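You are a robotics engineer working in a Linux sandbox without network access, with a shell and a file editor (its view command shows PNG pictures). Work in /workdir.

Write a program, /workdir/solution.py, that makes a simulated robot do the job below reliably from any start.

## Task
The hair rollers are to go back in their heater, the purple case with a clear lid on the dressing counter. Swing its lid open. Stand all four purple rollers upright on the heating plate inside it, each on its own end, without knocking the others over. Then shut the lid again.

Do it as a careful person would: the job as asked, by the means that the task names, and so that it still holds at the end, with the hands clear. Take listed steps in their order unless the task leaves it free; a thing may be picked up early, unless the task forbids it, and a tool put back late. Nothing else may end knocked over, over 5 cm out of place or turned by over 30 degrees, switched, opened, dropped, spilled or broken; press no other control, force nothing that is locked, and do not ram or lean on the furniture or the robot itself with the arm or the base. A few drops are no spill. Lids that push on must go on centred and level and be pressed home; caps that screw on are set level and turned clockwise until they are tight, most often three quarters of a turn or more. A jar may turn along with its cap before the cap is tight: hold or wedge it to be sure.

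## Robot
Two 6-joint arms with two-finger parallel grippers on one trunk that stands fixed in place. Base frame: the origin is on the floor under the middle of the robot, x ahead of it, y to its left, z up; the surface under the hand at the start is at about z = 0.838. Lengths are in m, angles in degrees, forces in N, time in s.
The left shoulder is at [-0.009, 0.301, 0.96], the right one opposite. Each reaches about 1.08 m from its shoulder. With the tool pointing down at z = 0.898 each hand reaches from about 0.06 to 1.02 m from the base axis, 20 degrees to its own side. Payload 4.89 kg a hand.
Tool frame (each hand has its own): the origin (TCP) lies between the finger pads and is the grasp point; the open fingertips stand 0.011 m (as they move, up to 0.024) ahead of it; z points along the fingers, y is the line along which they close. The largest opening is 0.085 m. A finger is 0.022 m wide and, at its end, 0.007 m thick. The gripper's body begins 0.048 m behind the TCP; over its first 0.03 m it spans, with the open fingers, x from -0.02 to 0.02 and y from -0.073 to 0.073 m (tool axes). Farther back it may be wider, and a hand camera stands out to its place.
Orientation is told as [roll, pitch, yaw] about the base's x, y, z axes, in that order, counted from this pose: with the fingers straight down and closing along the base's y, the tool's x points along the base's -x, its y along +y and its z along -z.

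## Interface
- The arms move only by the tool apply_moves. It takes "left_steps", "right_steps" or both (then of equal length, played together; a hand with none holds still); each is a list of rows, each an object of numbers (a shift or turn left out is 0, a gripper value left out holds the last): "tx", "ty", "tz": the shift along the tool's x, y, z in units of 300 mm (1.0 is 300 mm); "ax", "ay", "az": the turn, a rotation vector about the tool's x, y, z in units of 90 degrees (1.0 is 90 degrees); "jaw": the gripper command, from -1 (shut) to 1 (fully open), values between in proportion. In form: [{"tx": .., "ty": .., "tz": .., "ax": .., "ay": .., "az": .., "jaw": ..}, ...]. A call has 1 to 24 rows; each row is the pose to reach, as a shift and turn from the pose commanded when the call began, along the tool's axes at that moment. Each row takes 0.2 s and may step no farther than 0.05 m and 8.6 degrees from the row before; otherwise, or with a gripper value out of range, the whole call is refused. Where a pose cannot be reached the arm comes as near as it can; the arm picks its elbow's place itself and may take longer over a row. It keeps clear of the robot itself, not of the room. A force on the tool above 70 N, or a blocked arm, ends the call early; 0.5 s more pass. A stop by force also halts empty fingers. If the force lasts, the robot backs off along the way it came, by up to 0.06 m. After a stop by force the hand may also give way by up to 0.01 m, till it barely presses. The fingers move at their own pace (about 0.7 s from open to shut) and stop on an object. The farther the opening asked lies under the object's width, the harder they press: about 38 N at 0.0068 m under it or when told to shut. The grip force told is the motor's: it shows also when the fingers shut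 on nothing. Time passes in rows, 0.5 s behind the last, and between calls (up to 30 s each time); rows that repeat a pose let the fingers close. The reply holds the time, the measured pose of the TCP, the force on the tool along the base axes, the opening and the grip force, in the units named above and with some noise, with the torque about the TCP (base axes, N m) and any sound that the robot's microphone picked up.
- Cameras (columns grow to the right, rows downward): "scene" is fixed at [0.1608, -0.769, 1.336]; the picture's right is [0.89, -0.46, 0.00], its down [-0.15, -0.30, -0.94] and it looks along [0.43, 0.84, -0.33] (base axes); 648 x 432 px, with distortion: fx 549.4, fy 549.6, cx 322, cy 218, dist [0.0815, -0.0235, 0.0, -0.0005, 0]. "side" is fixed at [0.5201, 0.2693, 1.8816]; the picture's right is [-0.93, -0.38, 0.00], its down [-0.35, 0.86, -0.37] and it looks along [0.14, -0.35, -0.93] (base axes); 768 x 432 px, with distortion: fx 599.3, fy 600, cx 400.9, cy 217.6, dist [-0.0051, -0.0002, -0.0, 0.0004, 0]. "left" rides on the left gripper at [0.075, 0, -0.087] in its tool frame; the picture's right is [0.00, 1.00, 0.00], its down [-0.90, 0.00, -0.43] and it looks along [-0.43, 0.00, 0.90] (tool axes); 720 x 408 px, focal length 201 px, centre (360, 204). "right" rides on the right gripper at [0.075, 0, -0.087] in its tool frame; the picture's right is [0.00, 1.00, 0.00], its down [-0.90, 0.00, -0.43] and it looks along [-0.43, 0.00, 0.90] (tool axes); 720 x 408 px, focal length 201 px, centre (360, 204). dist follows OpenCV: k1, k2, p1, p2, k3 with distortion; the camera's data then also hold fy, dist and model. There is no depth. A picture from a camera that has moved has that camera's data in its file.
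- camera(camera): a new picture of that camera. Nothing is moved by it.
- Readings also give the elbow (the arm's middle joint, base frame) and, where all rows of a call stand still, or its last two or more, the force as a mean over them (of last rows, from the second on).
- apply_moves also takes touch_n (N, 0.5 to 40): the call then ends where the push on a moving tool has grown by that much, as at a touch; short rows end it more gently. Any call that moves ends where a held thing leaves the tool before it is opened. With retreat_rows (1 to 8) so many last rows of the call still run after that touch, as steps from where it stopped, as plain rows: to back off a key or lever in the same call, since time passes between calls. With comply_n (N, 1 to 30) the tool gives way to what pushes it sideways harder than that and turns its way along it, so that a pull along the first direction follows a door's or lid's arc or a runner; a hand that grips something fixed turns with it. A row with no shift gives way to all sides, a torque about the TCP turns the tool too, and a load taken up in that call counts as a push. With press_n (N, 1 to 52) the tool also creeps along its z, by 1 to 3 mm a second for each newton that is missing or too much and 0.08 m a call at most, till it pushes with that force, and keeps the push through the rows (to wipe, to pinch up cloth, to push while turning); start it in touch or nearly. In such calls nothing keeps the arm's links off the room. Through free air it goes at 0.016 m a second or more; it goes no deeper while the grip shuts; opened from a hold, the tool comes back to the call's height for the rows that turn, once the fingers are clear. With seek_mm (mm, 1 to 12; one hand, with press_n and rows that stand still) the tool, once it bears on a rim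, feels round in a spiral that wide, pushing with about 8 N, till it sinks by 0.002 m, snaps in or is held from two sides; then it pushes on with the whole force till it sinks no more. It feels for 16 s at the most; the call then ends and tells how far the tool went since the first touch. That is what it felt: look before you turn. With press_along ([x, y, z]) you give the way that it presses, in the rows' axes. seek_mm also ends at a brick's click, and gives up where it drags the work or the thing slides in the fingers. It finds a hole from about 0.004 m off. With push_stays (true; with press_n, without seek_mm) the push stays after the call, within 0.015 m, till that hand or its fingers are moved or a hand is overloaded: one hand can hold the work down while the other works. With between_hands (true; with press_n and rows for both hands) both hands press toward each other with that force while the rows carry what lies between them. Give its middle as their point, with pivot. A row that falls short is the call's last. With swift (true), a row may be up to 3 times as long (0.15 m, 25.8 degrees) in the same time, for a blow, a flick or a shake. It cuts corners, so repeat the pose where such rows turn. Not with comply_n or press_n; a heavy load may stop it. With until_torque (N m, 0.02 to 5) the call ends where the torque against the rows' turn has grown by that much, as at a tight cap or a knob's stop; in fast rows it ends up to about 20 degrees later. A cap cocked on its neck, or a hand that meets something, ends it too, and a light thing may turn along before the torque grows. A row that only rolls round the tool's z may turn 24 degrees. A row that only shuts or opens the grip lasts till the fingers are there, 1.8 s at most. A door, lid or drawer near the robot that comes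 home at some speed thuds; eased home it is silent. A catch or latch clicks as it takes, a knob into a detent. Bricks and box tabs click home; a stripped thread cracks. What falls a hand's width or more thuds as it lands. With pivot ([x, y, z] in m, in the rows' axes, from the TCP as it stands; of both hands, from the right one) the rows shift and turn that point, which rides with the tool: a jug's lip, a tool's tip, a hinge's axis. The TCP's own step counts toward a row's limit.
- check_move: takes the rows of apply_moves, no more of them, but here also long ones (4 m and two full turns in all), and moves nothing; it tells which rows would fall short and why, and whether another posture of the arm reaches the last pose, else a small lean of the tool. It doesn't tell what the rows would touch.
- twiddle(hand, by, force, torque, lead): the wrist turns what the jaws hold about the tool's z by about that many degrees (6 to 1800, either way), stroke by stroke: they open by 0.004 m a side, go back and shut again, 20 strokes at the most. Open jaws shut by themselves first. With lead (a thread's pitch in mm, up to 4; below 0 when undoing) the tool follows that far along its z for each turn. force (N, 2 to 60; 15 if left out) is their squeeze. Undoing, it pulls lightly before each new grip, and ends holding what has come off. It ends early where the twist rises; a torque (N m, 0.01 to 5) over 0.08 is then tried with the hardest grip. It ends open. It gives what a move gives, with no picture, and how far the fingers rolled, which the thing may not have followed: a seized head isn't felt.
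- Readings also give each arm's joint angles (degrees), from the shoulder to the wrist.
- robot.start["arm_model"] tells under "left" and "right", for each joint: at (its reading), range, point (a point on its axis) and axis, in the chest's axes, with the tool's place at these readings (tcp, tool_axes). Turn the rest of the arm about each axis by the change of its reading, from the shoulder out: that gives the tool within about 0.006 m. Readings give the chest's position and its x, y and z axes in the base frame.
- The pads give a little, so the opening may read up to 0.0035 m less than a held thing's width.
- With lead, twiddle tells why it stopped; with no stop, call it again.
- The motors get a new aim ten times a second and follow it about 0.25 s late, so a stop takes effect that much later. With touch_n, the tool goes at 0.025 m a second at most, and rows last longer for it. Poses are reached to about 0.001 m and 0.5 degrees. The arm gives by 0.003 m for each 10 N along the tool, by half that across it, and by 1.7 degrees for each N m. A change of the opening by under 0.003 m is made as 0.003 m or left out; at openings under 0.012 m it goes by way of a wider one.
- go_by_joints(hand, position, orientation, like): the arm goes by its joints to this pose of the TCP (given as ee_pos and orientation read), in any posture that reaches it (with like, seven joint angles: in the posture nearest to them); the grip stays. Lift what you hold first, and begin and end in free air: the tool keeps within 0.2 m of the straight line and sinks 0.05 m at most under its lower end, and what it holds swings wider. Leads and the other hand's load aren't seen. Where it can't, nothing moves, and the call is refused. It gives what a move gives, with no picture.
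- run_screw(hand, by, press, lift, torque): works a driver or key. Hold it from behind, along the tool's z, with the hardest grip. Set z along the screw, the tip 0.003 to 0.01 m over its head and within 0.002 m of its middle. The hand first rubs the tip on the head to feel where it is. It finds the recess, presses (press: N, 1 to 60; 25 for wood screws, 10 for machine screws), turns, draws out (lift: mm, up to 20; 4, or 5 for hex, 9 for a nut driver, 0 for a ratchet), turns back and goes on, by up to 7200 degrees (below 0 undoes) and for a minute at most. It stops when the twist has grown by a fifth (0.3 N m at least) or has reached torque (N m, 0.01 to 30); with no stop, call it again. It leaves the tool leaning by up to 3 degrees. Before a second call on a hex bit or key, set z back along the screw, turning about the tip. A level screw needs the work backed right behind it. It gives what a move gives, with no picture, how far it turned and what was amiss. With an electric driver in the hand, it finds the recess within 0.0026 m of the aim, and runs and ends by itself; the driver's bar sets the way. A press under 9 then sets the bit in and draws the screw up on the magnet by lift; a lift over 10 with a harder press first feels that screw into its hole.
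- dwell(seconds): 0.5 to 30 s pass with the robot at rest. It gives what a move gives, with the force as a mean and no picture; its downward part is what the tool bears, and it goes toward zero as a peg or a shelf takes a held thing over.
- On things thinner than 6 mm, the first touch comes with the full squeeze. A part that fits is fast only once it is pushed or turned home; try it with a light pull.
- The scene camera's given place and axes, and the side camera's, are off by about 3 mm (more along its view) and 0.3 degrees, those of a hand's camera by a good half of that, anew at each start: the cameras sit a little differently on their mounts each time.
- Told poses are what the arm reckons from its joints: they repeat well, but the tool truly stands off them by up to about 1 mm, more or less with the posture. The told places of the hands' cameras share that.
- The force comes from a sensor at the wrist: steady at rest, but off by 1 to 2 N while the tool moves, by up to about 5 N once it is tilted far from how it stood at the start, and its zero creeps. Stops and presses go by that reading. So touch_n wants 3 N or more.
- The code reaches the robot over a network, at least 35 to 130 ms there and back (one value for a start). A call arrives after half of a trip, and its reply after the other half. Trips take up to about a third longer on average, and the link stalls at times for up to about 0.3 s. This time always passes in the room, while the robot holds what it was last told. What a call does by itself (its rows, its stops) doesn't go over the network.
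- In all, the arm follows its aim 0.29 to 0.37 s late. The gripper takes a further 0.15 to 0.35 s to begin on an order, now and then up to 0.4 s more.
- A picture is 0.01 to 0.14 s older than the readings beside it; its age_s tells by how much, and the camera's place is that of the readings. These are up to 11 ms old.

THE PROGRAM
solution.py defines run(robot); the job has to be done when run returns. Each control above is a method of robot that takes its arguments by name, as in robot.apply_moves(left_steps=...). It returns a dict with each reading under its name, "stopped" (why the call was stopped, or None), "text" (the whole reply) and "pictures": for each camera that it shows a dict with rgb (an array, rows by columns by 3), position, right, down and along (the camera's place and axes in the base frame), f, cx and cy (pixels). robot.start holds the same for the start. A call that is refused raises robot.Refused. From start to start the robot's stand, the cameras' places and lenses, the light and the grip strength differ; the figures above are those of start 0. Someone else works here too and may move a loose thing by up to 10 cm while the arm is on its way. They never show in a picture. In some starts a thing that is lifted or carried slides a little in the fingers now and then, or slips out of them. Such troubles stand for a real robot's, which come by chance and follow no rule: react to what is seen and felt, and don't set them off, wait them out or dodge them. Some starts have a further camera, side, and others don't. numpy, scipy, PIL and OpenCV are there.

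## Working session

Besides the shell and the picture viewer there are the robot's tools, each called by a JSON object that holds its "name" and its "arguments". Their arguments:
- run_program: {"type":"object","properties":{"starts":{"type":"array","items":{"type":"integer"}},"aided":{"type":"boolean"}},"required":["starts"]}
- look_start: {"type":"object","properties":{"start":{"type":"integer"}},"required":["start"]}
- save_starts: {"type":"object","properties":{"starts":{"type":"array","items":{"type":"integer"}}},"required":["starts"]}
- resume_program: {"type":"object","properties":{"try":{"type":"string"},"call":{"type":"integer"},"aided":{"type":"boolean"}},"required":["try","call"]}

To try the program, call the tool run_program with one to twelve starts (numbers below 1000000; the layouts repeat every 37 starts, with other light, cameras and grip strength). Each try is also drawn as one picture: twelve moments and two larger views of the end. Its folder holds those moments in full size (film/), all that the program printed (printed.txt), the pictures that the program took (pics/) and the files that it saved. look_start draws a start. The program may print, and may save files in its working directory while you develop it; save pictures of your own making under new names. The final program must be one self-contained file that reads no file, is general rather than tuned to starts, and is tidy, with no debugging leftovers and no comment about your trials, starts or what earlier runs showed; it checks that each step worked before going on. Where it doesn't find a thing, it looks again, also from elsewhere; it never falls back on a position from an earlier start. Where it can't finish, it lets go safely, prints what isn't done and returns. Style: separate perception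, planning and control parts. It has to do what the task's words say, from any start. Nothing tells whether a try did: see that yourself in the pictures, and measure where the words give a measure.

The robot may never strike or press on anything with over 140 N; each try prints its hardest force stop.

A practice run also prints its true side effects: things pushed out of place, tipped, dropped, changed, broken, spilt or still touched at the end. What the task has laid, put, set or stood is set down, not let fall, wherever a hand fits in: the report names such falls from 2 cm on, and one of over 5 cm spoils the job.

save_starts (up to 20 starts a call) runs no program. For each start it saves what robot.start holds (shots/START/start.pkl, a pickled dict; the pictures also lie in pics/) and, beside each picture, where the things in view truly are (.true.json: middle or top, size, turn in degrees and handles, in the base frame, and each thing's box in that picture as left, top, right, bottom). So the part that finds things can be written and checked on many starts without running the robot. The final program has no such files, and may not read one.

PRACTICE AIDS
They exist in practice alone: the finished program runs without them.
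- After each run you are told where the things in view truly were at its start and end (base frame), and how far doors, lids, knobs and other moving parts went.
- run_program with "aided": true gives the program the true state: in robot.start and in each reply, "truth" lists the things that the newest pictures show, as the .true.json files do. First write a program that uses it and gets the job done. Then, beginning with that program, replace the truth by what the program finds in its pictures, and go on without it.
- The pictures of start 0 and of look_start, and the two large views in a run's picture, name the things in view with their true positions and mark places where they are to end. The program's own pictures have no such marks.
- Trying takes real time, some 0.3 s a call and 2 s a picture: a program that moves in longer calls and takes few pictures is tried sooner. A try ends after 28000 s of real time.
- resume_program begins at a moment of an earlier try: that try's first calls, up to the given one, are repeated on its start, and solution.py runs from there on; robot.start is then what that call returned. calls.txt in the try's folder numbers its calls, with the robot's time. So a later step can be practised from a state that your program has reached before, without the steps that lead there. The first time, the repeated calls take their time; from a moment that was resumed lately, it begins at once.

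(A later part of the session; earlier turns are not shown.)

{"name": "run_program", "arguments": {"starts": [601300,601301,601302,601303,601304,601305,601306,601307,601400,601401], "aided": true}}

```text
start 601300: the program ran to its end; ended at 149 s after 118 calls; force stops 0; side effects: hot roller was dropped, not set down; hot roller was dropped, not set down; hot roller was dropped, not set down; hot roller was dropped, not set down; heated roller was let fall 9 cm into its place; heated roller was let fall 10 cm into its place; picture: runs/014_start601300/film.png
truly, at the start (base frame, m): heated roller set lid middle [0.849, 0.03, 0.952], turned to -0.0 degrees (shut 0.0, open 105.0); heated roller middle [0.515, 0.181, 0.87], turned -90.0 degrees; roller set's heating plate top [0.85, 0.03, 0.873], turned -90.0 degrees; heated roller middle [0.515, 0.081, 0.87], turned -90.0 degrees; heated roller middle [0.515, -0.019, 0.87], turned -90.0 degrees; heated roller middle [0.455, -0.099, 0.87], turned -90.0 degrees
truly, at the end (base frame, m): heated roller set lid middle [0.973, 0.031, 0.979], turned to 100.6 degrees (shut 0.0, open 105.0); heated roller middle [0.808, 0.017, 0.888], turned 174.0 degrees; roller set's heating plate top [0.851, 0.03, 0.873], turned -90.0 degrees; heated roller middle [0.877, 0.014, 0.888], turned -119.0 degrees; heated roller middle [0.829, 0.089, 0.888], turned -134.0 degrees; heated roller middle [0.839, -0.057, 0.887], turned 73.0 degrees; heated roller set switch middle [0.777, -0.046, 0.873], turned to -0.0 degrees (shut 0.0, open 14.0); heated roller set middle [0.851, 0.03, 0.875], turned -90.0 degrees; steamer nozzle middle [0.746, -0.25, 1.003], turned to -0.0 degrees (shut 0.0, open 30.0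); facial steamer power button middle [0.771, -0.25, 0.928], slid to -0.0 (shut 0.0, open 0.002); dental retainer middle [0.691, -0.136, 0.844], turned -70.0 degrees; facial steamer middle [0.845, -0.25, 0.933], turned -90.0 degrees; silver bangle middle [0.63, -0.07, 0.842], turned -90.0 degrees; heated roller set plug middle [1.046, -0.1, 0.968], turned -90.0 degrees; heated roller set cord middle [0.999, -0.075, 0.863]; make-up brush middle [0.674, 0.165, 0.849], turned -90.0 degrees
truly, parts that move: heated roller set lid turns from 0 (shut) to 105 (open) degrees: -0 at the start, -0 to 100.6 on the way, 100.6 at the end; wax pot's bail turns from 0 (shut) to 180 (open) degrees: -0 at the start, -0 to -0 on the way, -0 at the end; heated roller set switch turns from 0 (shut) to 14 (open) degrees: -0 at the start, -0 to -0 on the way, -0 at the end; ultrasonic cleaner lid turns from 0 (shut) to 105 (open) degrees: -0 at the start, -0 to -0 on the way, -0 at the end; ultrasonic cleaner start button slides from 0 (shut) to 2 (open) mm: -0 at the start, -0 to -0 on the way, -0 at the end; steamer nozzle turns from 0 (shut) to 30 (open) degrees: -0 at the start, -0 to -0 on the way, -0 at the end; facial steamer power button slides from 0 (shut) to 2 (open) mm: -0 at the start, -0 to -0 on the way, -0 at the end; UV steriliser start button slides from 0 (shut) to 2 (open) mm: -0 at the start, -0 to -0 on the way, -0 at the end

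start 601301: the program ran to its end; ended at 143 s after 109 calls; force stops 0; side effects: hot roller was dropped, not set down; hot roller was dropped, not set down; hot roller was dropped, not set down; heated roller was let fall 9 cm into its place; heated roller was let fall 11 cm into its place; heated roller was let fall 8 cm into its place; picture: runs/014_start601301/film.png
truly, at the start (base frame, m): heated roller set lid middle [0.849, -0.02, 0.952], turned to -0.0 degrees (shut 0.0, open 105.0); heated roller middle [0.515, 0.131, 0.87], turned -90.0 degrees; roller set's heating plate top [0.85, -0.02, 0.873], turned -90.0 degrees; heated roller middle [0.515, 0.031, 0.87], turned -90.0 degrees; heated roller middle [0.515, -0.069, 0.87], turned -90.0 degrees; heated roller middle [0.455, -0.149, 0.87], turned -90.0 degrees; steamer nozzle middle [0.746, -0.3, 1.003], turned to -0.0 degrees (shut 0.0, open 30.0); UV steriliser start button middle [0.594, 0.2, 0.868], slid to -0.0 (shut 0.0, open 0.002); UV steriliser lid middle [0.649, 0.27, 0.905], turned to -0.0 degrees (shut 0.0, open 105.0); facial steamer power button middle [0.77, -0.3, 0.928], slid to -0.0 (shut 0.0, open 0.002); UV steriliser middle [0.65, 0.27, 0.868], turned -90.0 degrees; make-up brush middle [0.674, 0.115, 0.849], turned -90.0 degrees; silver bangle middle [0.63, -0.12, 0.842], turned -90.0 degrees; dental retainer middle [0.691, -0.186, 0.844], turned -70.0 degrees
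truly, at the end (base frame, m): heated roller set lid middle [0.974, -0.021, 0.979], turned to 100.7 degrees (shut 0.0, open 105.0); heated roller middle [0.884, -0.088, 0.905], turned -64.0 degrees; roller set's heating plate top [0.851, -0.02, 0.873], turned -90.0 degrees; heated roller middle [0.845, -0.084, 0.888], turned -165.0 degrees; heated roller middle [0.882, -0.028, 0.888], turned -151.0 degrees; heated roller middle [0.823, 0.026, 0.888], turned -47.0 degrees; heated roller set switch middle [0.776, -0.094, 0.873], turned to -0.0 degrees (shut 0.0, open 14.0); heated roller set middle [0.851, -0.02, 0.875], turned -90.0 degrees; steamer nozzle middle [0.746, -0.3, 1.003], turned to -0.0 degrees (shut 0.0, open 30.0); facial steamer power button middle [0.77, -0.3, 0.928], slid to -0.0 (shut 0.0, open 0.002); dental retainer middle [0.691, -0.186, 0.844], turned -70.0 degrees; facial steamer middle [0.845, -0.3, 0.933], turned -90.0 degrees; silver bangle middle [0.63, -0.12, 0.842], turned -90.0 degrees; heated roller set plug middle [1.046, -0.15, 0.968], turned -90.0 degrees; heated roller set cord middle [0.999, -0.126, 0.863]; make-up brush middle [0.674, 0.115, 0.849], turned -90.0 degrees
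truly, parts that move: heated roller set lid turns from 0 (shut) to 105 (open) degrees: -0 at the start, -0 to 100.7 on the way, 100.7 at the end; steamer nozzle turns from 0 (shut) to 30 (open) degrees: -0 at the start, -0 to -0 on the way, -0 at the end; UV steriliser start button slides from 0 (shut) to 2 (open) mm: -0 at the start, -0 to -0 on the way, -0 at the end; UV steriliser lid turns from 0 (shut) to 105 (open) degrees: -0 at the start, -0 to -0 on the way, -0 at the end; facial steamer power button slides from 0 (shut) to 2 (open) mm: -0 at the start, -0 to -0 on the way, -0 at the end; heated roller set switch turns from 0 (shut) to 14 (open) degrees: -0 at the start, -0 to -0 on the way, -0 at the end; ultrasonic cleaner lid turns from 0 (shut) to 105 (open) degrees: -0 at the start, -0 to -0 on the way, -0 at the end; ultrasonic cleaner start button slides from 0 (shut) to 2 (open) mm: -0 at the start, -0 to -0 on the way, -0 at the end

start 601302: the program ran to its end; ended at 153 s after 100 calls; force stops 0; side effects: hot roller was dropped, not set down; hot roller was dropped, not set down; heated roller was let fall 10 cm into its place; heated roller was let fall 10 cm into its place; picture: runs/014_start601302/film.png
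truly, at the start (base frame, m): heated roller set lid middle [0.799, -0.02, 0.952], turned to -0.0 degrees (shut 0.0, open 105.0); heated roller middle [0.465, 0.131, 0.87], turned -90.0 degrees; roller set's heating plate top [0.8, -0.02, 0.873], turned -90.0 degrees; heated roller middle [0.465, 0.031, 0.87], turned -90.0 degrees; heated roller middle [0.465, -0.069, 0.87], turned -90.0 degrees; heated roller middle [0.405, -0.149, 0.87], turned -90.0 degrees; steamer nozzle middle [0.696, -0.3, 1.003], turned to -0.0 degrees (shut 0.0, open 30.0); UV steriliser lid middle [0.599, 0.27, 0.905], turned to -0.0 degrees (shut 0.0, open 105.0); UV steriliser start button middle [0.544, 0.2, 0.868], slid to -0.0 (shut 0.0, open 0.002); silver bangle middle [0.58, -0.12, 0.842], turned -90.0 degrees; UV steriliser middle [0.6, 0.27, 0.868], turned -90.0 degrees; facial steamer power button middle [0.72, -0.3, 0.928], slid to -0.0 (shut 0.0, open 0.002); dental retainer middle [0.641, -0.186, 0.844], turned -70.0 degrees
truly, at the end (base frame, m): heated roller set lid middle [0.923, -0.02, 0.979], turned to 100.6 degrees (shut 0.0, open 105.0); heated roller middle [0.825, -0.082, 0.905], turned -90.0 degrees; roller set's heating plate top [0.8, -0.02, 0.873], turned -90.0 degrees; heated roller middle [0.839, -0.008, 0.905], turned -117.0 degrees; heated roller middle [0.797, -0.095, 0.888], turned -136.0 degrees; heated roller middle [0.811, 0.067, 0.888], turned 72.0 degrees; heated roller set switch middle [0.726, -0.095, 0.873], turned to -0.0 degrees (shut 0.0, open 14.0); heated roller set middle [0.8, -0.02, 0.875], turned -90.0 degrees; steamer nozzle middle [0.696, -0.3, 1.003], turned to -0.0 degrees (shut 0.0, open 30.0); facial steamer power button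 middle [0.72, -0.3, 0.928], slid to -0.0 (shut 0.0, open 0.002); dental retainer middle [0.641, -0.186, 0.844], turned -70.0 degrees; facial steamer middle [0.795, -0.3, 0.933], turned -90.0 degrees; silver bangle middle [0.58, -0.12, 0.842], turned -90.0 degrees; heated roller set plug middle [0.996, -0.15, 0.968], turned -90.0 degrees; heated roller set cord middle [0.949, -0.126, 0.863]; make-up brush middle [0.624, 0.115, 0.849], turned -90.0 degrees
truly, parts that move: heated roller set lid turns from 0 (shut) to 105 (open) degrees: -0 at the start, -0 to 100.6 on the way, 100.6 at the end; steamer nozzle turns from 0 (shut) to 30 (open) degrees: -0 at the start, -0 to -0 on the way, -0 at the end; UV steriliser lid turns from 0 (shut) to 105 (open) degrees: -0 at the start, -0 to -0 on the way, -0 at the end; UV steriliser start button slides from 0 (shut) to 2 (open) mm: -0 at the start, -0 to -0 on the way, -0 at the end; facial steamer power button slides from 0 (shut) to 2 (open) mm: -0 at the start, -0 to -0 on the way, -0 at the end; heated roller set switch turns from 0 (shut) to 14 (open) degrees: -0 at the start, -0 to -0 on the way, -0 at the end; ultrasonic cleaner lid turns from 0 (shut) to 105 (open) degrees: -0 at the start, -0 to -0 on the way, -0 at the end; ultrasonic cleaner start button slides from 0 (shut) to 2 (open) mm: -0 at the start, -0 to -0 on the way, -0 at the end

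start 601303: the program ran to its end; ended at 153 s after 118 calls; force stops 0; side effects: hot roller was dropped, not set down; hot roller was dropped, not set down; hot roller was dropped, not set down; hot roller was dropped, not set down; heated roller was let fall 10 cm into its place; heated roller was let fall 9 cm into its place; picture: runs/014_start601303/film.png
truly, at the start (base frame, m): heated roller set lid middle [0.849, -0.07, 0.952], turned to -0.0 degrees (shut 0.0, open 105.0); heated roller middle [0.515, 0.081, 0.87], turned -90.0 degrees; roller set's heating plate top [0.85, -0.07, 0.873], turned -90.0 degrees; heated roller middle [0.515, -0.019, 0.87], turned -90.0 degrees; heated roller middle [0.515, -0.119, 0.87], turned -90.0 degrees; heated roller middle [0.455, -0.199, 0.87], turned -90.0 degrees; steamer nozzle middle [0.746, -0.35, 1.003], turned to -0.0 degrees (shut 0.0, open 30.0); UV steriliser lid middle [0.649, 0.22, 0.905], turned to -0.0 degrees (shut 0.0, open 105.0); UV steriliser start button middle [0.594, 0.15, 0.868], slid to -0.0 (shut 0.0, open 0.002); silver bangle middle [0.63, -0.17, 0.842], turned -90.0 degrees; facial steamer power button middle [0.77, -0.35, 0.928], slid to -0.0 (shut 0.0, open 0.002); dental retainer middle [0.691, -0.236, 0.844], turned -70.0 degrees; UV steriliser middle [0.65, 0.22, 0.868], turned -90.0 degrees; spectacles middle [0.68, -0.45, 0.848], turned -90.0 degrees; heated roller set switch middle [0.776, -0.145, 0.873], turned to -0.0 degrees (shut 0.0, open 14.0)
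truly, at the end (base frame, m): heated roller set lid middle [0.974, -0.072, 0.98], turned to 99.6 degrees (shut 0.0, open 105.0); heated roller middle [0.86, -0.038, 0.888], turned 133.0 degrees; roller set's heating plate top [0.852, -0.071, 0.873], turned -91.0 degrees; heated roller middle [0.825, -0.03, 0.888], turned 133.0 degrees; heated roller middle [0.899, -0.054, 0.905], turned -80.0 degrees; heated roller middle [0.832, 0.016, 0.887], turned 109.0 degrees; heated roller set switch middle [0.777, -0.145, 0.873], turned to -0.0 degrees (shut 0.0, open 14.0); heated roller set middle [0.852, -0.071, 0.875], turned -91.0 degrees; steamer nozzle middle [0.746, -0.35, 1.003], turned to -0.0 degrees (shut 0.0, open 30.0); facial steamer power button middle [0.77, -0.35, 0.928], slid to -0.0 (shut 0.0, open 0.002); dental retainer middle [0.691, -0.236, 0.844], turned -70.0 degrees; facial steamer middle [0.845, -0.35, 0.933], turned -90.0 degrees; silver bangle middle [0.63, -0.17, 0.842], turned -90.0 degrees; heated roller set plug middle [1.046, -0.2, 0.968], turned -90.0 degrees; heated roller set cord middle [1.0, -0.176, 0.863]; make-up brush middle [0.674, 0.065, 0.849], turned -90.0 degrees
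truly, parts that move: heated roller set lid turns from 0 (shut) to 105 (open) degrees: -0 at the start, -0 to 99.6 on the way, 99.6 at the end; steamer nozzle turns from 0 (shut) to 30 (open) degrees: -0 at the start, -0 to -0 on the way, -0 at the end; UV steriliser lid turns from 0 (shut) to 105 (open) degrees: -0 at the start, -0 to -0 on the way, -0 at the end; UV steriliser start button slides from 0 (shut) to 2 (open) mm: -0 at the start, -0 to -0 on the way, -0 at the end; facial steamer power button slides from 0 (shut) to 2 (open) mm: -0 at the start, -0 to -0 on the way, -0 at the end; heated roller set switch turns from 0 (shut) to 14 (open) degrees: -0 at the start, -0 to -0 on the way, -0 at the end; ultrasonic cleaner lid turns from 0 (shut) to 105 (open) degrees: -0 at the start, -0 to -0 on the way, -0 at the end; ultrasonic cleaner start button slides from 0 (shut) to 2 (open) mm: -0 at the start, -0 to -0 on the way, -0 at the end

start 601304: the program ran to its end; ended at 153 s after 109 calls; force stops 0; side effects: hot roller was dropped, not set down; hot roller was dropped, not set down; hot roller was dropped, not set down; heated roller was let fall 10 cm into its place; heated roller was let fall 9 cm into its place; picture: runs/014_start601304/film.png
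truly, at the start (base frame, m): heated roller set lid middle [0.849, 0.03, 0.952], turned to -0.0 degrees (shut 0.0, open 105.0); heated roller middle [0.515, 0.181, 0.87], turned -90.0 degrees; roller set's heating plate top [0.85, 0.03, 0.873], turned -90.0 degrees; heated roller middle [0.515, 0.081, 0.87], turned -90.0 degrees; heated roller middle [0.515, -0.019, 0.87], turned -90.0 degrees; heated roller middle [0.455, -0.099, 0.87], turned -90.0 degrees; steamer nozzle middle [0.746, -0.25, 1.003], turned to -0.0 degrees (shut 0.0, open 30.0)
truly, at the end (base frame, m): heated roller set lid middle [0.974, 0.029, 0.979], turned to 100.9 degrees (shut 0.0, open 105.0); heated roller middle [0.874, -0.035, 0.905], turned -100.0 degrees; roller set's heating plate top [0.851, 0.029, 0.873], turned -90.0 degrees; heated roller middle [0.78, 0.216, 0.853], turned 98.0 degrees; heated roller middle [0.866, 0.039, 0.888], turned -52.0 degrees; heated roller middle [0.836, 0.071, 0.887], turned -82.0 degrees; heated roller set switch middle [0.776, -0.046, 0.873], turned to -0.0 degrees (shut 0.0, open 14.0); heated roller set middle [0.851, 0.029, 0.876], turned -90.0 degrees; steamer nozzle middle [0.746, -0.25, 1.003], turned to -0.0 degrees (shut 0.0, open 30.0); facial steamer power button middle [0.77, -0.25, 0.928], slid to -0.0 (shut 0.0, open 0.002); dental retainer middle [0.691, -0.136, 0.844], turned -70.0 degrees; facial steamer middle [0.845, -0.25, 0.933], turned -90.0 degrees; silver bangle middle [0.63, -0.07, 0.842], turned -90.0 degrees; heated roller set plug middle [1.046, -0.1, 0.968], turned -90.0 degrees; heated roller set cord middle [0.999, -0.076, 0.863]; make-up brush middle [0.656, 0.163, 0.849], turned -91.0 degrees
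truly, parts that move: heated roller set lid turns from 0 (shut) to 105 (open) degrees: -0 at the start, -0 to 100.9 on the way, 100.9 at the end; steamer nozzle turns from 0 (shut) to 30 (open) degrees: -0 at the start, -0 to -0 on the way, -0 at the end; wax pot's bail turns from 0 (shut) to 180 (open) degrees: -0 at the start, -0 to -0 on the way, -0 at the end; heated roller set switch turns from 0 (shut) to 14 (open) degrees: -0 at the start, -0 to -0 on the way, -0 at the end; ultrasonic cleaner lid turns from 0 (shut) to 105 (open) degrees: -0 at the start, -0 to -0 on the way, -0 at the end; ultrasonic cleaner start button slides from 0 (shut) to 2 (open) mm: -0 at the start, -0 to -0 on the way, -0 at the end; facial steamer power button slides from 0 (shut) to 2 (open) mm: -0 at the start, -0 to -0 on the way, -0 at the end; UV steriliser start button slides from 0 (shut) to 2 (open) mm: -0 at the start, -0 to -0 on the way, -0 at the end

start 601305: the program ran to its end; ended at 141 s after 100 calls; force stops 0; side effects: hot roller was dropped, not set down; hot roller was dropped, not set down; heated roller was let fall 10 cm into its place; heated roller was let fall 10 cm into its place; picture: runs/014_start601305/film.png
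truly, at the start (base frame, m): heated roller set lid middle [0.849, -0.02, 0.952], turned to -0.0 degrees (shut 0.0, open 105.0); heated roller middle [0.515, 0.131, 0.87], turned -90.0 degrees; roller set's heating plate top [0.85, -0.02, 0.873], turned -90.0 degrees; heated roller middle [0.515, 0.031, 0.87], turned -90.0 degrees; heated roller middle [0.515, -0.069, 0.87], turned -90.0 degrees; heated roller middle [0.455, -0.149, 0.87], turned -90.0 degrees; steamer nozzle middle [0.746, -0.3, 1.003], turned to -0.0 degrees (shut 0.0, open 30.0)
truly, at the end (base frame, m): heated roller set lid middle [0.973, -0.02, 0.979], turned to 100.3 degrees (shut 0.0, open 105.0); heated roller middle [0.804, 0.013, 0.887], turned -1.0 degrees; roller set's heating plate top [0.851, -0.02, 0.873], turned -90.0 degrees; heated roller middle [0.844, 0.032, 0.888], turned 158.0 degrees; heated roller middle [0.879, -0.002, 0.905], turned -93.0 degrees; heated roller middle [0.874, -0.083, 0.905], turned -84.0 degrees; heated roller set switch middle [0.776, -0.095, 0.873], turned to -0.0 degrees (shut 0.0, open 14.0); heated roller set middle [0.851, -0.02, 0.875], turned -90.0 degrees; steamer nozzle middle [0.746, -0.3, 1.003], turned to -0.0 degrees (shut 0.0, open 30.0); facial steamer power button middle [0.77, -0.3, 0.928], slid to -0.0 (shut 0.0, open 0.002); dental retainer middle [0.691, -0.186, 0.844], turned -70.0 degrees; facial steamer middle [0.845, -0.3, 0.933], turned -90.0 degrees; silver bangle middle [0.63, -0.12, 0.842], turned -90.0 degrees; heated roller set plug middle [1.046, -0.15, 0.968], turned -90.0 degrees; heated roller set cord middle [0.999, -0.126, 0.863]; make-up brush middle [0.674, 0.115, 0.849], turned -90.0 degrees
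truly, parts that move: heated roller set lid turns from 0 (shut) to 105 (open) degrees: -0 at the start, -0 to 100.3 on the way, 100.3 at the end; steamer nozzle turns from 0 (shut) to 30 (open) degrees: -0 at the start, -0 to -0 on the way, -0 at the end; UV steriliser lid turns from 0 (shut) to 105 (open) degrees: -0 at the start, -0 to -0 on the way, -0 at the end; heated roller set switch turns from 0 (shut) to 14 (open) degrees: -0 at the start, -0 to -0 on the way, -0 at the end; ultrasonic cleaner lid turns from 0 (shut) to 105 (open) degrees: -0 at the start, -0 to -0 on the way, -0 at the end; ultrasonic cleaner start button slides from 0 (shut) to 2 (open) mm: -0 at the start, -0 to -0 on the way, -0 at the end; facial steamer power button slides from 0 (shut) to 2 (open) mm: -0 at the start, -0 to -0 on the way, -0 at the end; UV steriliser start button slides from 0 (shut) to 2 (open) mm: -0 at the start, -0 to -0 on the way, -0 at the end

start 601306: the program ran to its end; ended at 146 s after 118 calls; force stops 0; side effects: hot roller was dropped, not set down; hot roller was dropped, not set down; hot roller was dropped, not set down; hot roller was dropped, not set down; heated roller was let fall 11 cm into its place; heated roller was let fall 9 cm into its place; picture: runs/014_start601306/film.png
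truly, at the start (base frame, m): heated roller set lid middle [0.799, -0.02, 0.952], turned to -0.0 degrees (shut 0.0, open 105.0); heated roller middle [0.465, 0.131, 0.87], turned -90.0 degrees; roller set's heating plate top [0.8, -0.02, 0.873], turned -90.0 degrees; heated roller middle [0.465, 0.031, 0.87], turned -90.0 degrees; heated roller middle [0.465, -0.069, 0.87], turned -90.0 degrees; heated roller middle [0.405, -0.149, 0.87], turned -90.0 degrees; UV steriliser lid middle [0.599, 0.27, 0.905], turned to -0.0 degrees (shut 0.0, open 105.0); UV steriliser start button middle [0.543, 0.2, 0.868], slid to -0.0 (shut 0.0, open 0.002); steamer nozzle middle [0.696, -0.3, 1.003], turned to -0.0 degrees (shut 0.0, open 30.0); UV steriliser middle [0.6, 0.27, 0.868], turned -90.0 degrees; ultrasonic cleaner lid middle [0.789, 0.29, 0.96], turned to -0.0 degrees (shut 0.0, open 105.0); ultrasonic cleaner start button middle [0.714, 0.265, 0.881], slid to -0.0 (shut 0.0, open 0.002); make-up brush middle [0.624, 0.115, 0.849], turned -90.0 degrees; silver bangle middle [0.58, -0.12, 0.842], turned -90.0 degrees; shower gel bottle middle [0.92, 0.186, 1.341], turned -95.0 degrees; facial steamer power button middle [0.721, -0.3, 0.928], slid to -0.0 (shut 0.0, open 0.002)
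truly, at the end (base frame, m): heated roller set lid middle [0.926, -0.02, 0.98], turned to 99.6 degrees (shut 0.0, open 105.0); heated roller middle [0.826, -0.073, 0.887], turned -99.0 degrees; roller set's heating plate top [0.804, -0.02, 0.873], turned -90.0 degrees; heated roller middle [0.828, -0.021, 0.888], turned 158.0 degrees; heated roller middle [0.799, -0.107, 0.887], turned 95.0 degrees; heated roller middle [0.77, -0.059, 0.888], turned 171.0 degrees; heated roller set switch middle [0.73, -0.095, 0.873], turned to -0.0 degrees (shut 0.0, open 14.0); heated roller set middle [0.804, -0.02, 0.875], turned -90.0 degrees; steamer nozzle middle [0.696, -0.3, 1.003], turned to -0.0 degrees (shut 0.0, open 30.0); facial steamer power button middle [0.721, -0.3, 0.928], slid to -0.0 (shut 0.0, open 0.002); dental retainer middle [0.641, -0.186, 0.844], turned -70.0 degrees; facial steamer middle [0.795, -0.3, 0.933], turned -90.0 degrees; silver bangle middle [0.58, -0.12, 0.842], turned -90.0 degrees; heated roller set plug middle [0.996, -0.15, 0.968], turned -90.0 degrees; heated roller set cord middle [0.952, -0.126, 0.863]; make-up brush middle [0.624, 0.115, 0.849], turned -90.0 degrees
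truly, parts that move: heated roller set lid turns from 0 (shut) to 105 (open) degrees: -0 at the start, -0 to 99.6 on the way, 99.6 at the end; UV steriliser lid turns from 0 (shut) to 105 (open) degrees: -0 at the start, -0 to -0 on the way, -0 at the end; UV steriliser start button slides from 0 (shut) to 2 (open) mm: -0 at the start, -0 to -0 on the way, -0 at the end; steamer nozzle turns from 0 (shut) to 30 (open) degrees: -0 at the start, -0 to -0 on the way, -0 at the end; ultrasonic cleaner lid turns from 0 (shut) to 105 (open) degrees: -0 at the start, -0 to -0 on the way, -0 at the end; ultrasonic cleaner start button slides from 0 (shut) to 2 (open) mm: -0 at the start, -0 to -0 on the way, -0 at the end; facial steamer power button slides from 0 (shut) to 2 (open) mm: -0 at the start, -0 to -0 on the way, -0 at the end; heated roller set switch turns from 0 (shut) to 14 (open) degrees: -0 at the start, -0 to -0 on the way, -0 at the end

start 601307: the program ran to its end; ended at 146 s after 109 calls; force stops 0; side effects: hot roller was dropped, not set down; hot roller was dropped, not set down; hot roller was dropped, not set down; heated roller was let fall 9 cm into its place; heated roller was let fall 10 cm into its place; heated roller was let fall 10 cm into its place; picture: runs/014_start601307/film.png
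truly, at the start (base frame, m): heated roller set lid middle [0.849, -0.07, 0.952], turned to -0.0 degrees (shut 0.0, open 105.0); heated roller middle [0.515, 0.081, 0.87], turned -90.0 degrees; roller set's heating plate top [0.85, -0.07, 0.873], turned -90.0 degrees; heated roller middle [0.515, -0.019, 0.87], turned -90.0 degrees; heated roller middle [0.515, -0.119, 0.87], turned -90.0 degrees; heated roller middle [0.455, -0.199, 0.87], turned -90.0 degrees; steamer nozzle middle [0.746, -0.35, 1.003], turned to -0.0 degrees (shut 0.0, open 30.0); facial steamer power button middle [0.771, -0.35, 0.928], slid to -0.0 (shut 0.0, open 0.002); silver bangle middle [0.63, -0.17, 0.842], turned -90.0 degrees; dental retainer middle [0.691, -0.236, 0.844], turned -70.0 degrees; spectacles middle [0.68, -0.45, 0.848], turned -90.0 degrees; wax pot's bail middle [0.625, -0.58, 0.899], turned to -0.0 degrees (shut 0.0, open 180.0); UV steriliser start button middle [0.593, 0.15, 0.868], slid to -0.0 (shut 0.0, open 0.002)
truly, at the end (base frame, m): heated roller set lid middle [0.973, -0.069, 0.979], turned to 100.7 degrees (shut 0.0, open 105.0); heated roller middle [0.869, -0.144, 0.905], turned -139.0 degrees; roller set's heating plate top [0.85, -0.069, 0.873], turned -90.0 degrees; heated roller middle [0.803, -0.063, 0.888], turned -1.0 degrees; heated roller middle [0.877, -0.106, 0.887], turned -105.0 degrees; heated roller middle [0.875, -0.07, 0.888], turned -116.0 degrees; heated roller set switch middle [0.776, -0.145, 0.873], turned to -0.0 degrees (shut 0.0, open 14.0); heated roller set middle [0.85, -0.069, 0.875], turned -90.0 degrees; steamer nozzle middle [0.746, -0.35, 1.003], turned to -0.0 degrees (shut 0.0, open 30.0); facial steamer power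 button middle [0.771, -0.35, 0.928], slid to -0.0 (shut 0.0, open 0.002); dental retainer middle [0.691, -0.236, 0.844], turned -70.0 degrees; facial steamer middle [0.845, -0.35, 0.933], turned -90.0 degrees; silver bangle middle [0.63, -0.17, 0.842], turned -90.0 degrees; heated roller set plug middle [1.046, -0.2, 0.968], turned -90.0 degrees; heated roller set cord middle [0.999, -0.175, 0.863]; make-up brush middle [0.674, 0.065, 0.849], turned -90.0 degrees
truly, parts that move: heated roller set lid turns from 0 (shut) to 105 (open) degrees: -0 at the start, -0 to 100.7 on the way, 100.7 at the end; steamer nozzle turns from 0 (shut) to 30 (open) degrees: -0 at the start, -0 to -0 on the way, -0 at the end; facial steamer power button slides from 0 (shut) to 2 (open) mm: -0 at the start, -0 to -0 on the way, -0 at the end; wax pot's bail turns from 0 (shut) to 180 (open) degrees: -0 at the start, -0 to -0 on the way, -0 at the end; UV steriliser start button slides from 0 (shut) to 2 (open) mm: -0 at the start, -0 to -0 on the way, -0 at the end; heated roller set switch turns from 0 (shut) to 14 (open) degrees: -0 at the start, -0 to -0 on the way, -0 at the end; ultrasonic cleaner lid turns from 0 (shut) to 105 (open) degrees: -0 at the start, -0 to -0 on the way, -0 at the end; ultrasonic cleaner start button slides from 0 (shut) to 2 (open) mm: -0 at the start, -0 to -0 on the way, -0 at the end

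start 601400: the program ran to its end; ended at 140 s after 102 calls; force stops 0; side effects: hot roller was dropped, not set down; hot roller was dropped, not set down; hot roller was dropped, not set down; hot roller was dropped, not set down; heated roller was let fall 12 cm into its place; heated roller was let fall 9 cm into its place; picture: runs/014_start601400/film.png
truly, at the start (base frame, m): heated roller set lid middle [0.849, -0.02, 0.952], turned to -0.0 degrees (shut 0.0, open 105.0); heated roller middle [0.515, 0.131, 0.87], turned -90.0 degrees; roller set's heating plate top [0.85, -0.02, 0.873], turned -90.0 degrees; heated roller middle [0.515, 0.031, 0.87], turned -90.0 degrees; heated roller middle [0.515, -0.069, 0.87], turned -90.0 degrees; heated roller middle [0.455, -0.149, 0.87], turned -90.0 degrees; UV steriliser lid middle [0.649, 0.27, 0.905], turned to -0.0 degrees (shut 0.0, open 105.0); UV steriliser start button middle [0.593, 0.2, 0.868], slid to -0.0 (shut 0.0, open 0.002); UV steriliser middle [0.65, 0.27, 0.868], turned -90.0 degrees; make-up brush middle [0.674, 0.115, 0.849], turned -90.0 degrees; ultrasonic cleaner start button middle [0.764, 0.265, 0.881], slid to -0.0 (shut 0.0, open 0.002); steamer nozzle middle [0.746, -0.3, 1.003], turned to -0.0 degrees (shut 0.0, open 30.0); ultrasonic cleaner lid middle [0.839, 0.29, 0.96], turned to -0.0 degrees (shut 0.0, open 105.0); silver bangle middle [0.63, -0.12, 0.842], turned -90.0 degrees
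truly, at the end (base frame, m): heated roller set lid middle [0.974, -0.021, 0.979], turned to 100.1 degrees (shut 0.0, open 105.0); heated roller middle [0.543, 0.041, 0.852], turned -180.0 degrees; roller set's heating plate top [0.851, -0.02, 0.873], turned -91.0 degrees; heated roller middle [0.642, 0.044, 0.853], turned -72.0 degrees; heated roller middle [0.491, -0.038, 0.853], turned -123.0 degrees; heated roller middle [0.368, -0.163, 0.853], turned -75.0 degrees; heated roller set switch middle [0.776, -0.094, 0.873], turned to -0.0 degrees (shut 0.0, open 14.0); make-up brush middle [0.679, 0.14, 0.849], turned -104.0 degrees; heated roller set middle [0.851, -0.02, 0.876], turned -91.0 degrees; foot cream tube middle [0.964, 0.038, 1.319], turned -91.0 degrees; ultrasonic cleaner lid middle [0.839, 0.29, 0.96], turned to -0.0 degrees (shut 0.0, open 105.0); UV steriliser start button middle [0.593, 0.2, 0.868], slid to -0.0 (shut 0.0, open 0.002); UV steriliser lid middle [0.649, 0.27, 0.905], turned to -0.0 degrees (shut 0.0, open 105.0); ultrasonic cleaner start button middle [0.764, 0.265, 0.881], slid to -0.0 (shut 0.0, open 0.002); silver bangle middle [0.63, -0.12, 0.842], turned -90.0 degrees; dry shampoo can middle [0.965, 0.113, 1.322], turned -97.0 degrees
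truly, parts that move: heated roller set lid turns from 0 (shut) to 105 (open) degrees: -0 at the start, -0 to 100.2 on the way, 100.1 at the end; UV steriliser lid turns from 0 (shut) to 105 (open) degrees: -0 at the start, -0 to -0 on the way, -0 at the end; UV steriliser start button slides from 0 (shut) to 2 (open) mm: -0 at the start, -0 to -0 on the way, -0 at the end; ultrasonic cleaner start button slides from 0 (shut) to 2 (open) mm: -0 at the start, -0 to -0 on the way, -0 at the end; steamer nozzle turns from 0 (shut) to 30 (open) degrees: -0 at the start, -0 to -0 on the way, -0 at the end; ultrasonic cleaner lid turns from 0 (shut) to 105 (open) degrees: -0 at the start, -0 to -0 on the way, -0 at the end; heated roller set switch turns from 0 (shut) to 14 (open) degrees: -0 at the start, -0 to -0 on the way, -0 at the end; facial steamer power button slides from 0 (shut) to 2 (open) mm: -0 at the start, -0 to -0 on the way, -0 at the end

start 601401: the program ran to its end; ended at 132 s after 102 calls; force stops 0; side effects: hot roller was dropped, not set down; hot roller was dropped, not set down; hot roller was dropped, not set down; hot roller was dropped, not set down; heated roller was let fall 13 cm into its place; heated roller was let fall 14 cm into its place; picture: runs/014_start601401/film.png
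truly, at the start (base frame, m): heated roller set lid middle [0.799, -0.02, 0.952], turned to -0.0 degrees (shut 0.0, open 105.0); heated roller middle [0.465, 0.131, 0.87], turned -90.0 degrees; roller set's heating plate top [0.8, -0.02, 0.873], turned -90.0 degrees; heated roller middle [0.465, 0.031, 0.87], turned -90.0 degrees; heated roller middle [0.465, -0.069, 0.87], turned -90.0 degrees; heated roller middle [0.405, -0.149, 0.87], turned -90.0 degrees; steamer nozzle middle [0.696, -0.3, 1.003], turned to -0.0 degrees (shut 0.0, open 30.0); UV steriliser start button middle [0.544, 0.2, 0.868], slid to -0.0 (shut 0.0, open 0.002); UV steriliser lid middle [0.599, 0.27, 0.905], turned to -0.0 degrees (shut 0.0, open 105.0)
truly, at the end (base frame, m): heated roller set lid middle [0.924, -0.022, 0.979], turned to 100.0 degrees (shut 0.0, open 105.0); heated roller middle [0.504, 0.097, 0.853], turned 136.0 degrees; roller set's heating plate top [0.802, -0.02, 0.873], turned -91.0 degrees; heated roller middle [0.686, -0.028, 0.853], turned -165.0 degrees; heated roller middle [0.693, -0.13, 0.853], turned 8.0 degrees; heated roller middle [0.542, -0.026, 0.853], turned 86.0 degrees; make-up brush middle [0.624, 0.115, 0.849], turned -90.0 degrees; heated roller set switch middle [0.727, -0.095, 0.873], turned to -0.0 degrees (shut 0.0, open 14.0); heated roller set middle [0.802, -0.02, 0.876], turned -91.0 degrees; foot cream tube middle [0.914, 0.038, 1.319], turned -91.0 degrees; ultrasonic cleaner lid middle [0.789, 0.29, 0.96], turned to -0.0 degrees (shut 0.0, open 105.0); UV steriliser lid middle [0.599, 0.27, 0.905], turned to -0.0 degrees (shut 0.0, open 105.0); ultrasonic cleaner start button middle [0.714, 0.265, 0.881], slid to -0.0 (shut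 0.0, open 0.002); silver bangle middle [0.592, -0.137, 0.842], turned -68.0 degrees; dry shampoo can middle [0.915, 0.113, 1.322], turned -97.0 degrees; UV steriliser middle [0.6, 0.27, 0.868], turned -90.0 degrees
truly, parts that move: heated roller set lid turns from 0 (shut) to 105 (open) degrees: -0 at the start, -0 to 100 on the way, 100 at the end; steamer nozzle turns from 0 (shut) to 30 (open) degrees: -0 at the start, -0 to -0 on the way, -0 at the end; UV steriliser start button slides from 0 (shut) to 2 (open) mm: -0 at the start, -0 to -0 on the way, -0 at the end; UV steriliser lid turns from 0 (shut) to 105 (open) degrees: -0 at the start, -0 to -0 on the way, -0 at the end; heated roller set switch turns from 0 (shut) to 14 (open) degrees: -0 at the start, -0 to -0 on the way, -0 at the end; ultrasonic cleaner lid turns from 0 (shut) to 105 (open) degrees: -0 at the start, -0 to -0 on the way, -0 at the end; ultrasonic cleaner start button slides from 0 (shut) to 2 (open) mm: -0 at the start, -0 to -0 on the way, -0 at the end; facial steamer power button slides from 0 (shut) to 2 (open) mm: -0 at the start, -0 to -0 on the way, -0 at the end
```

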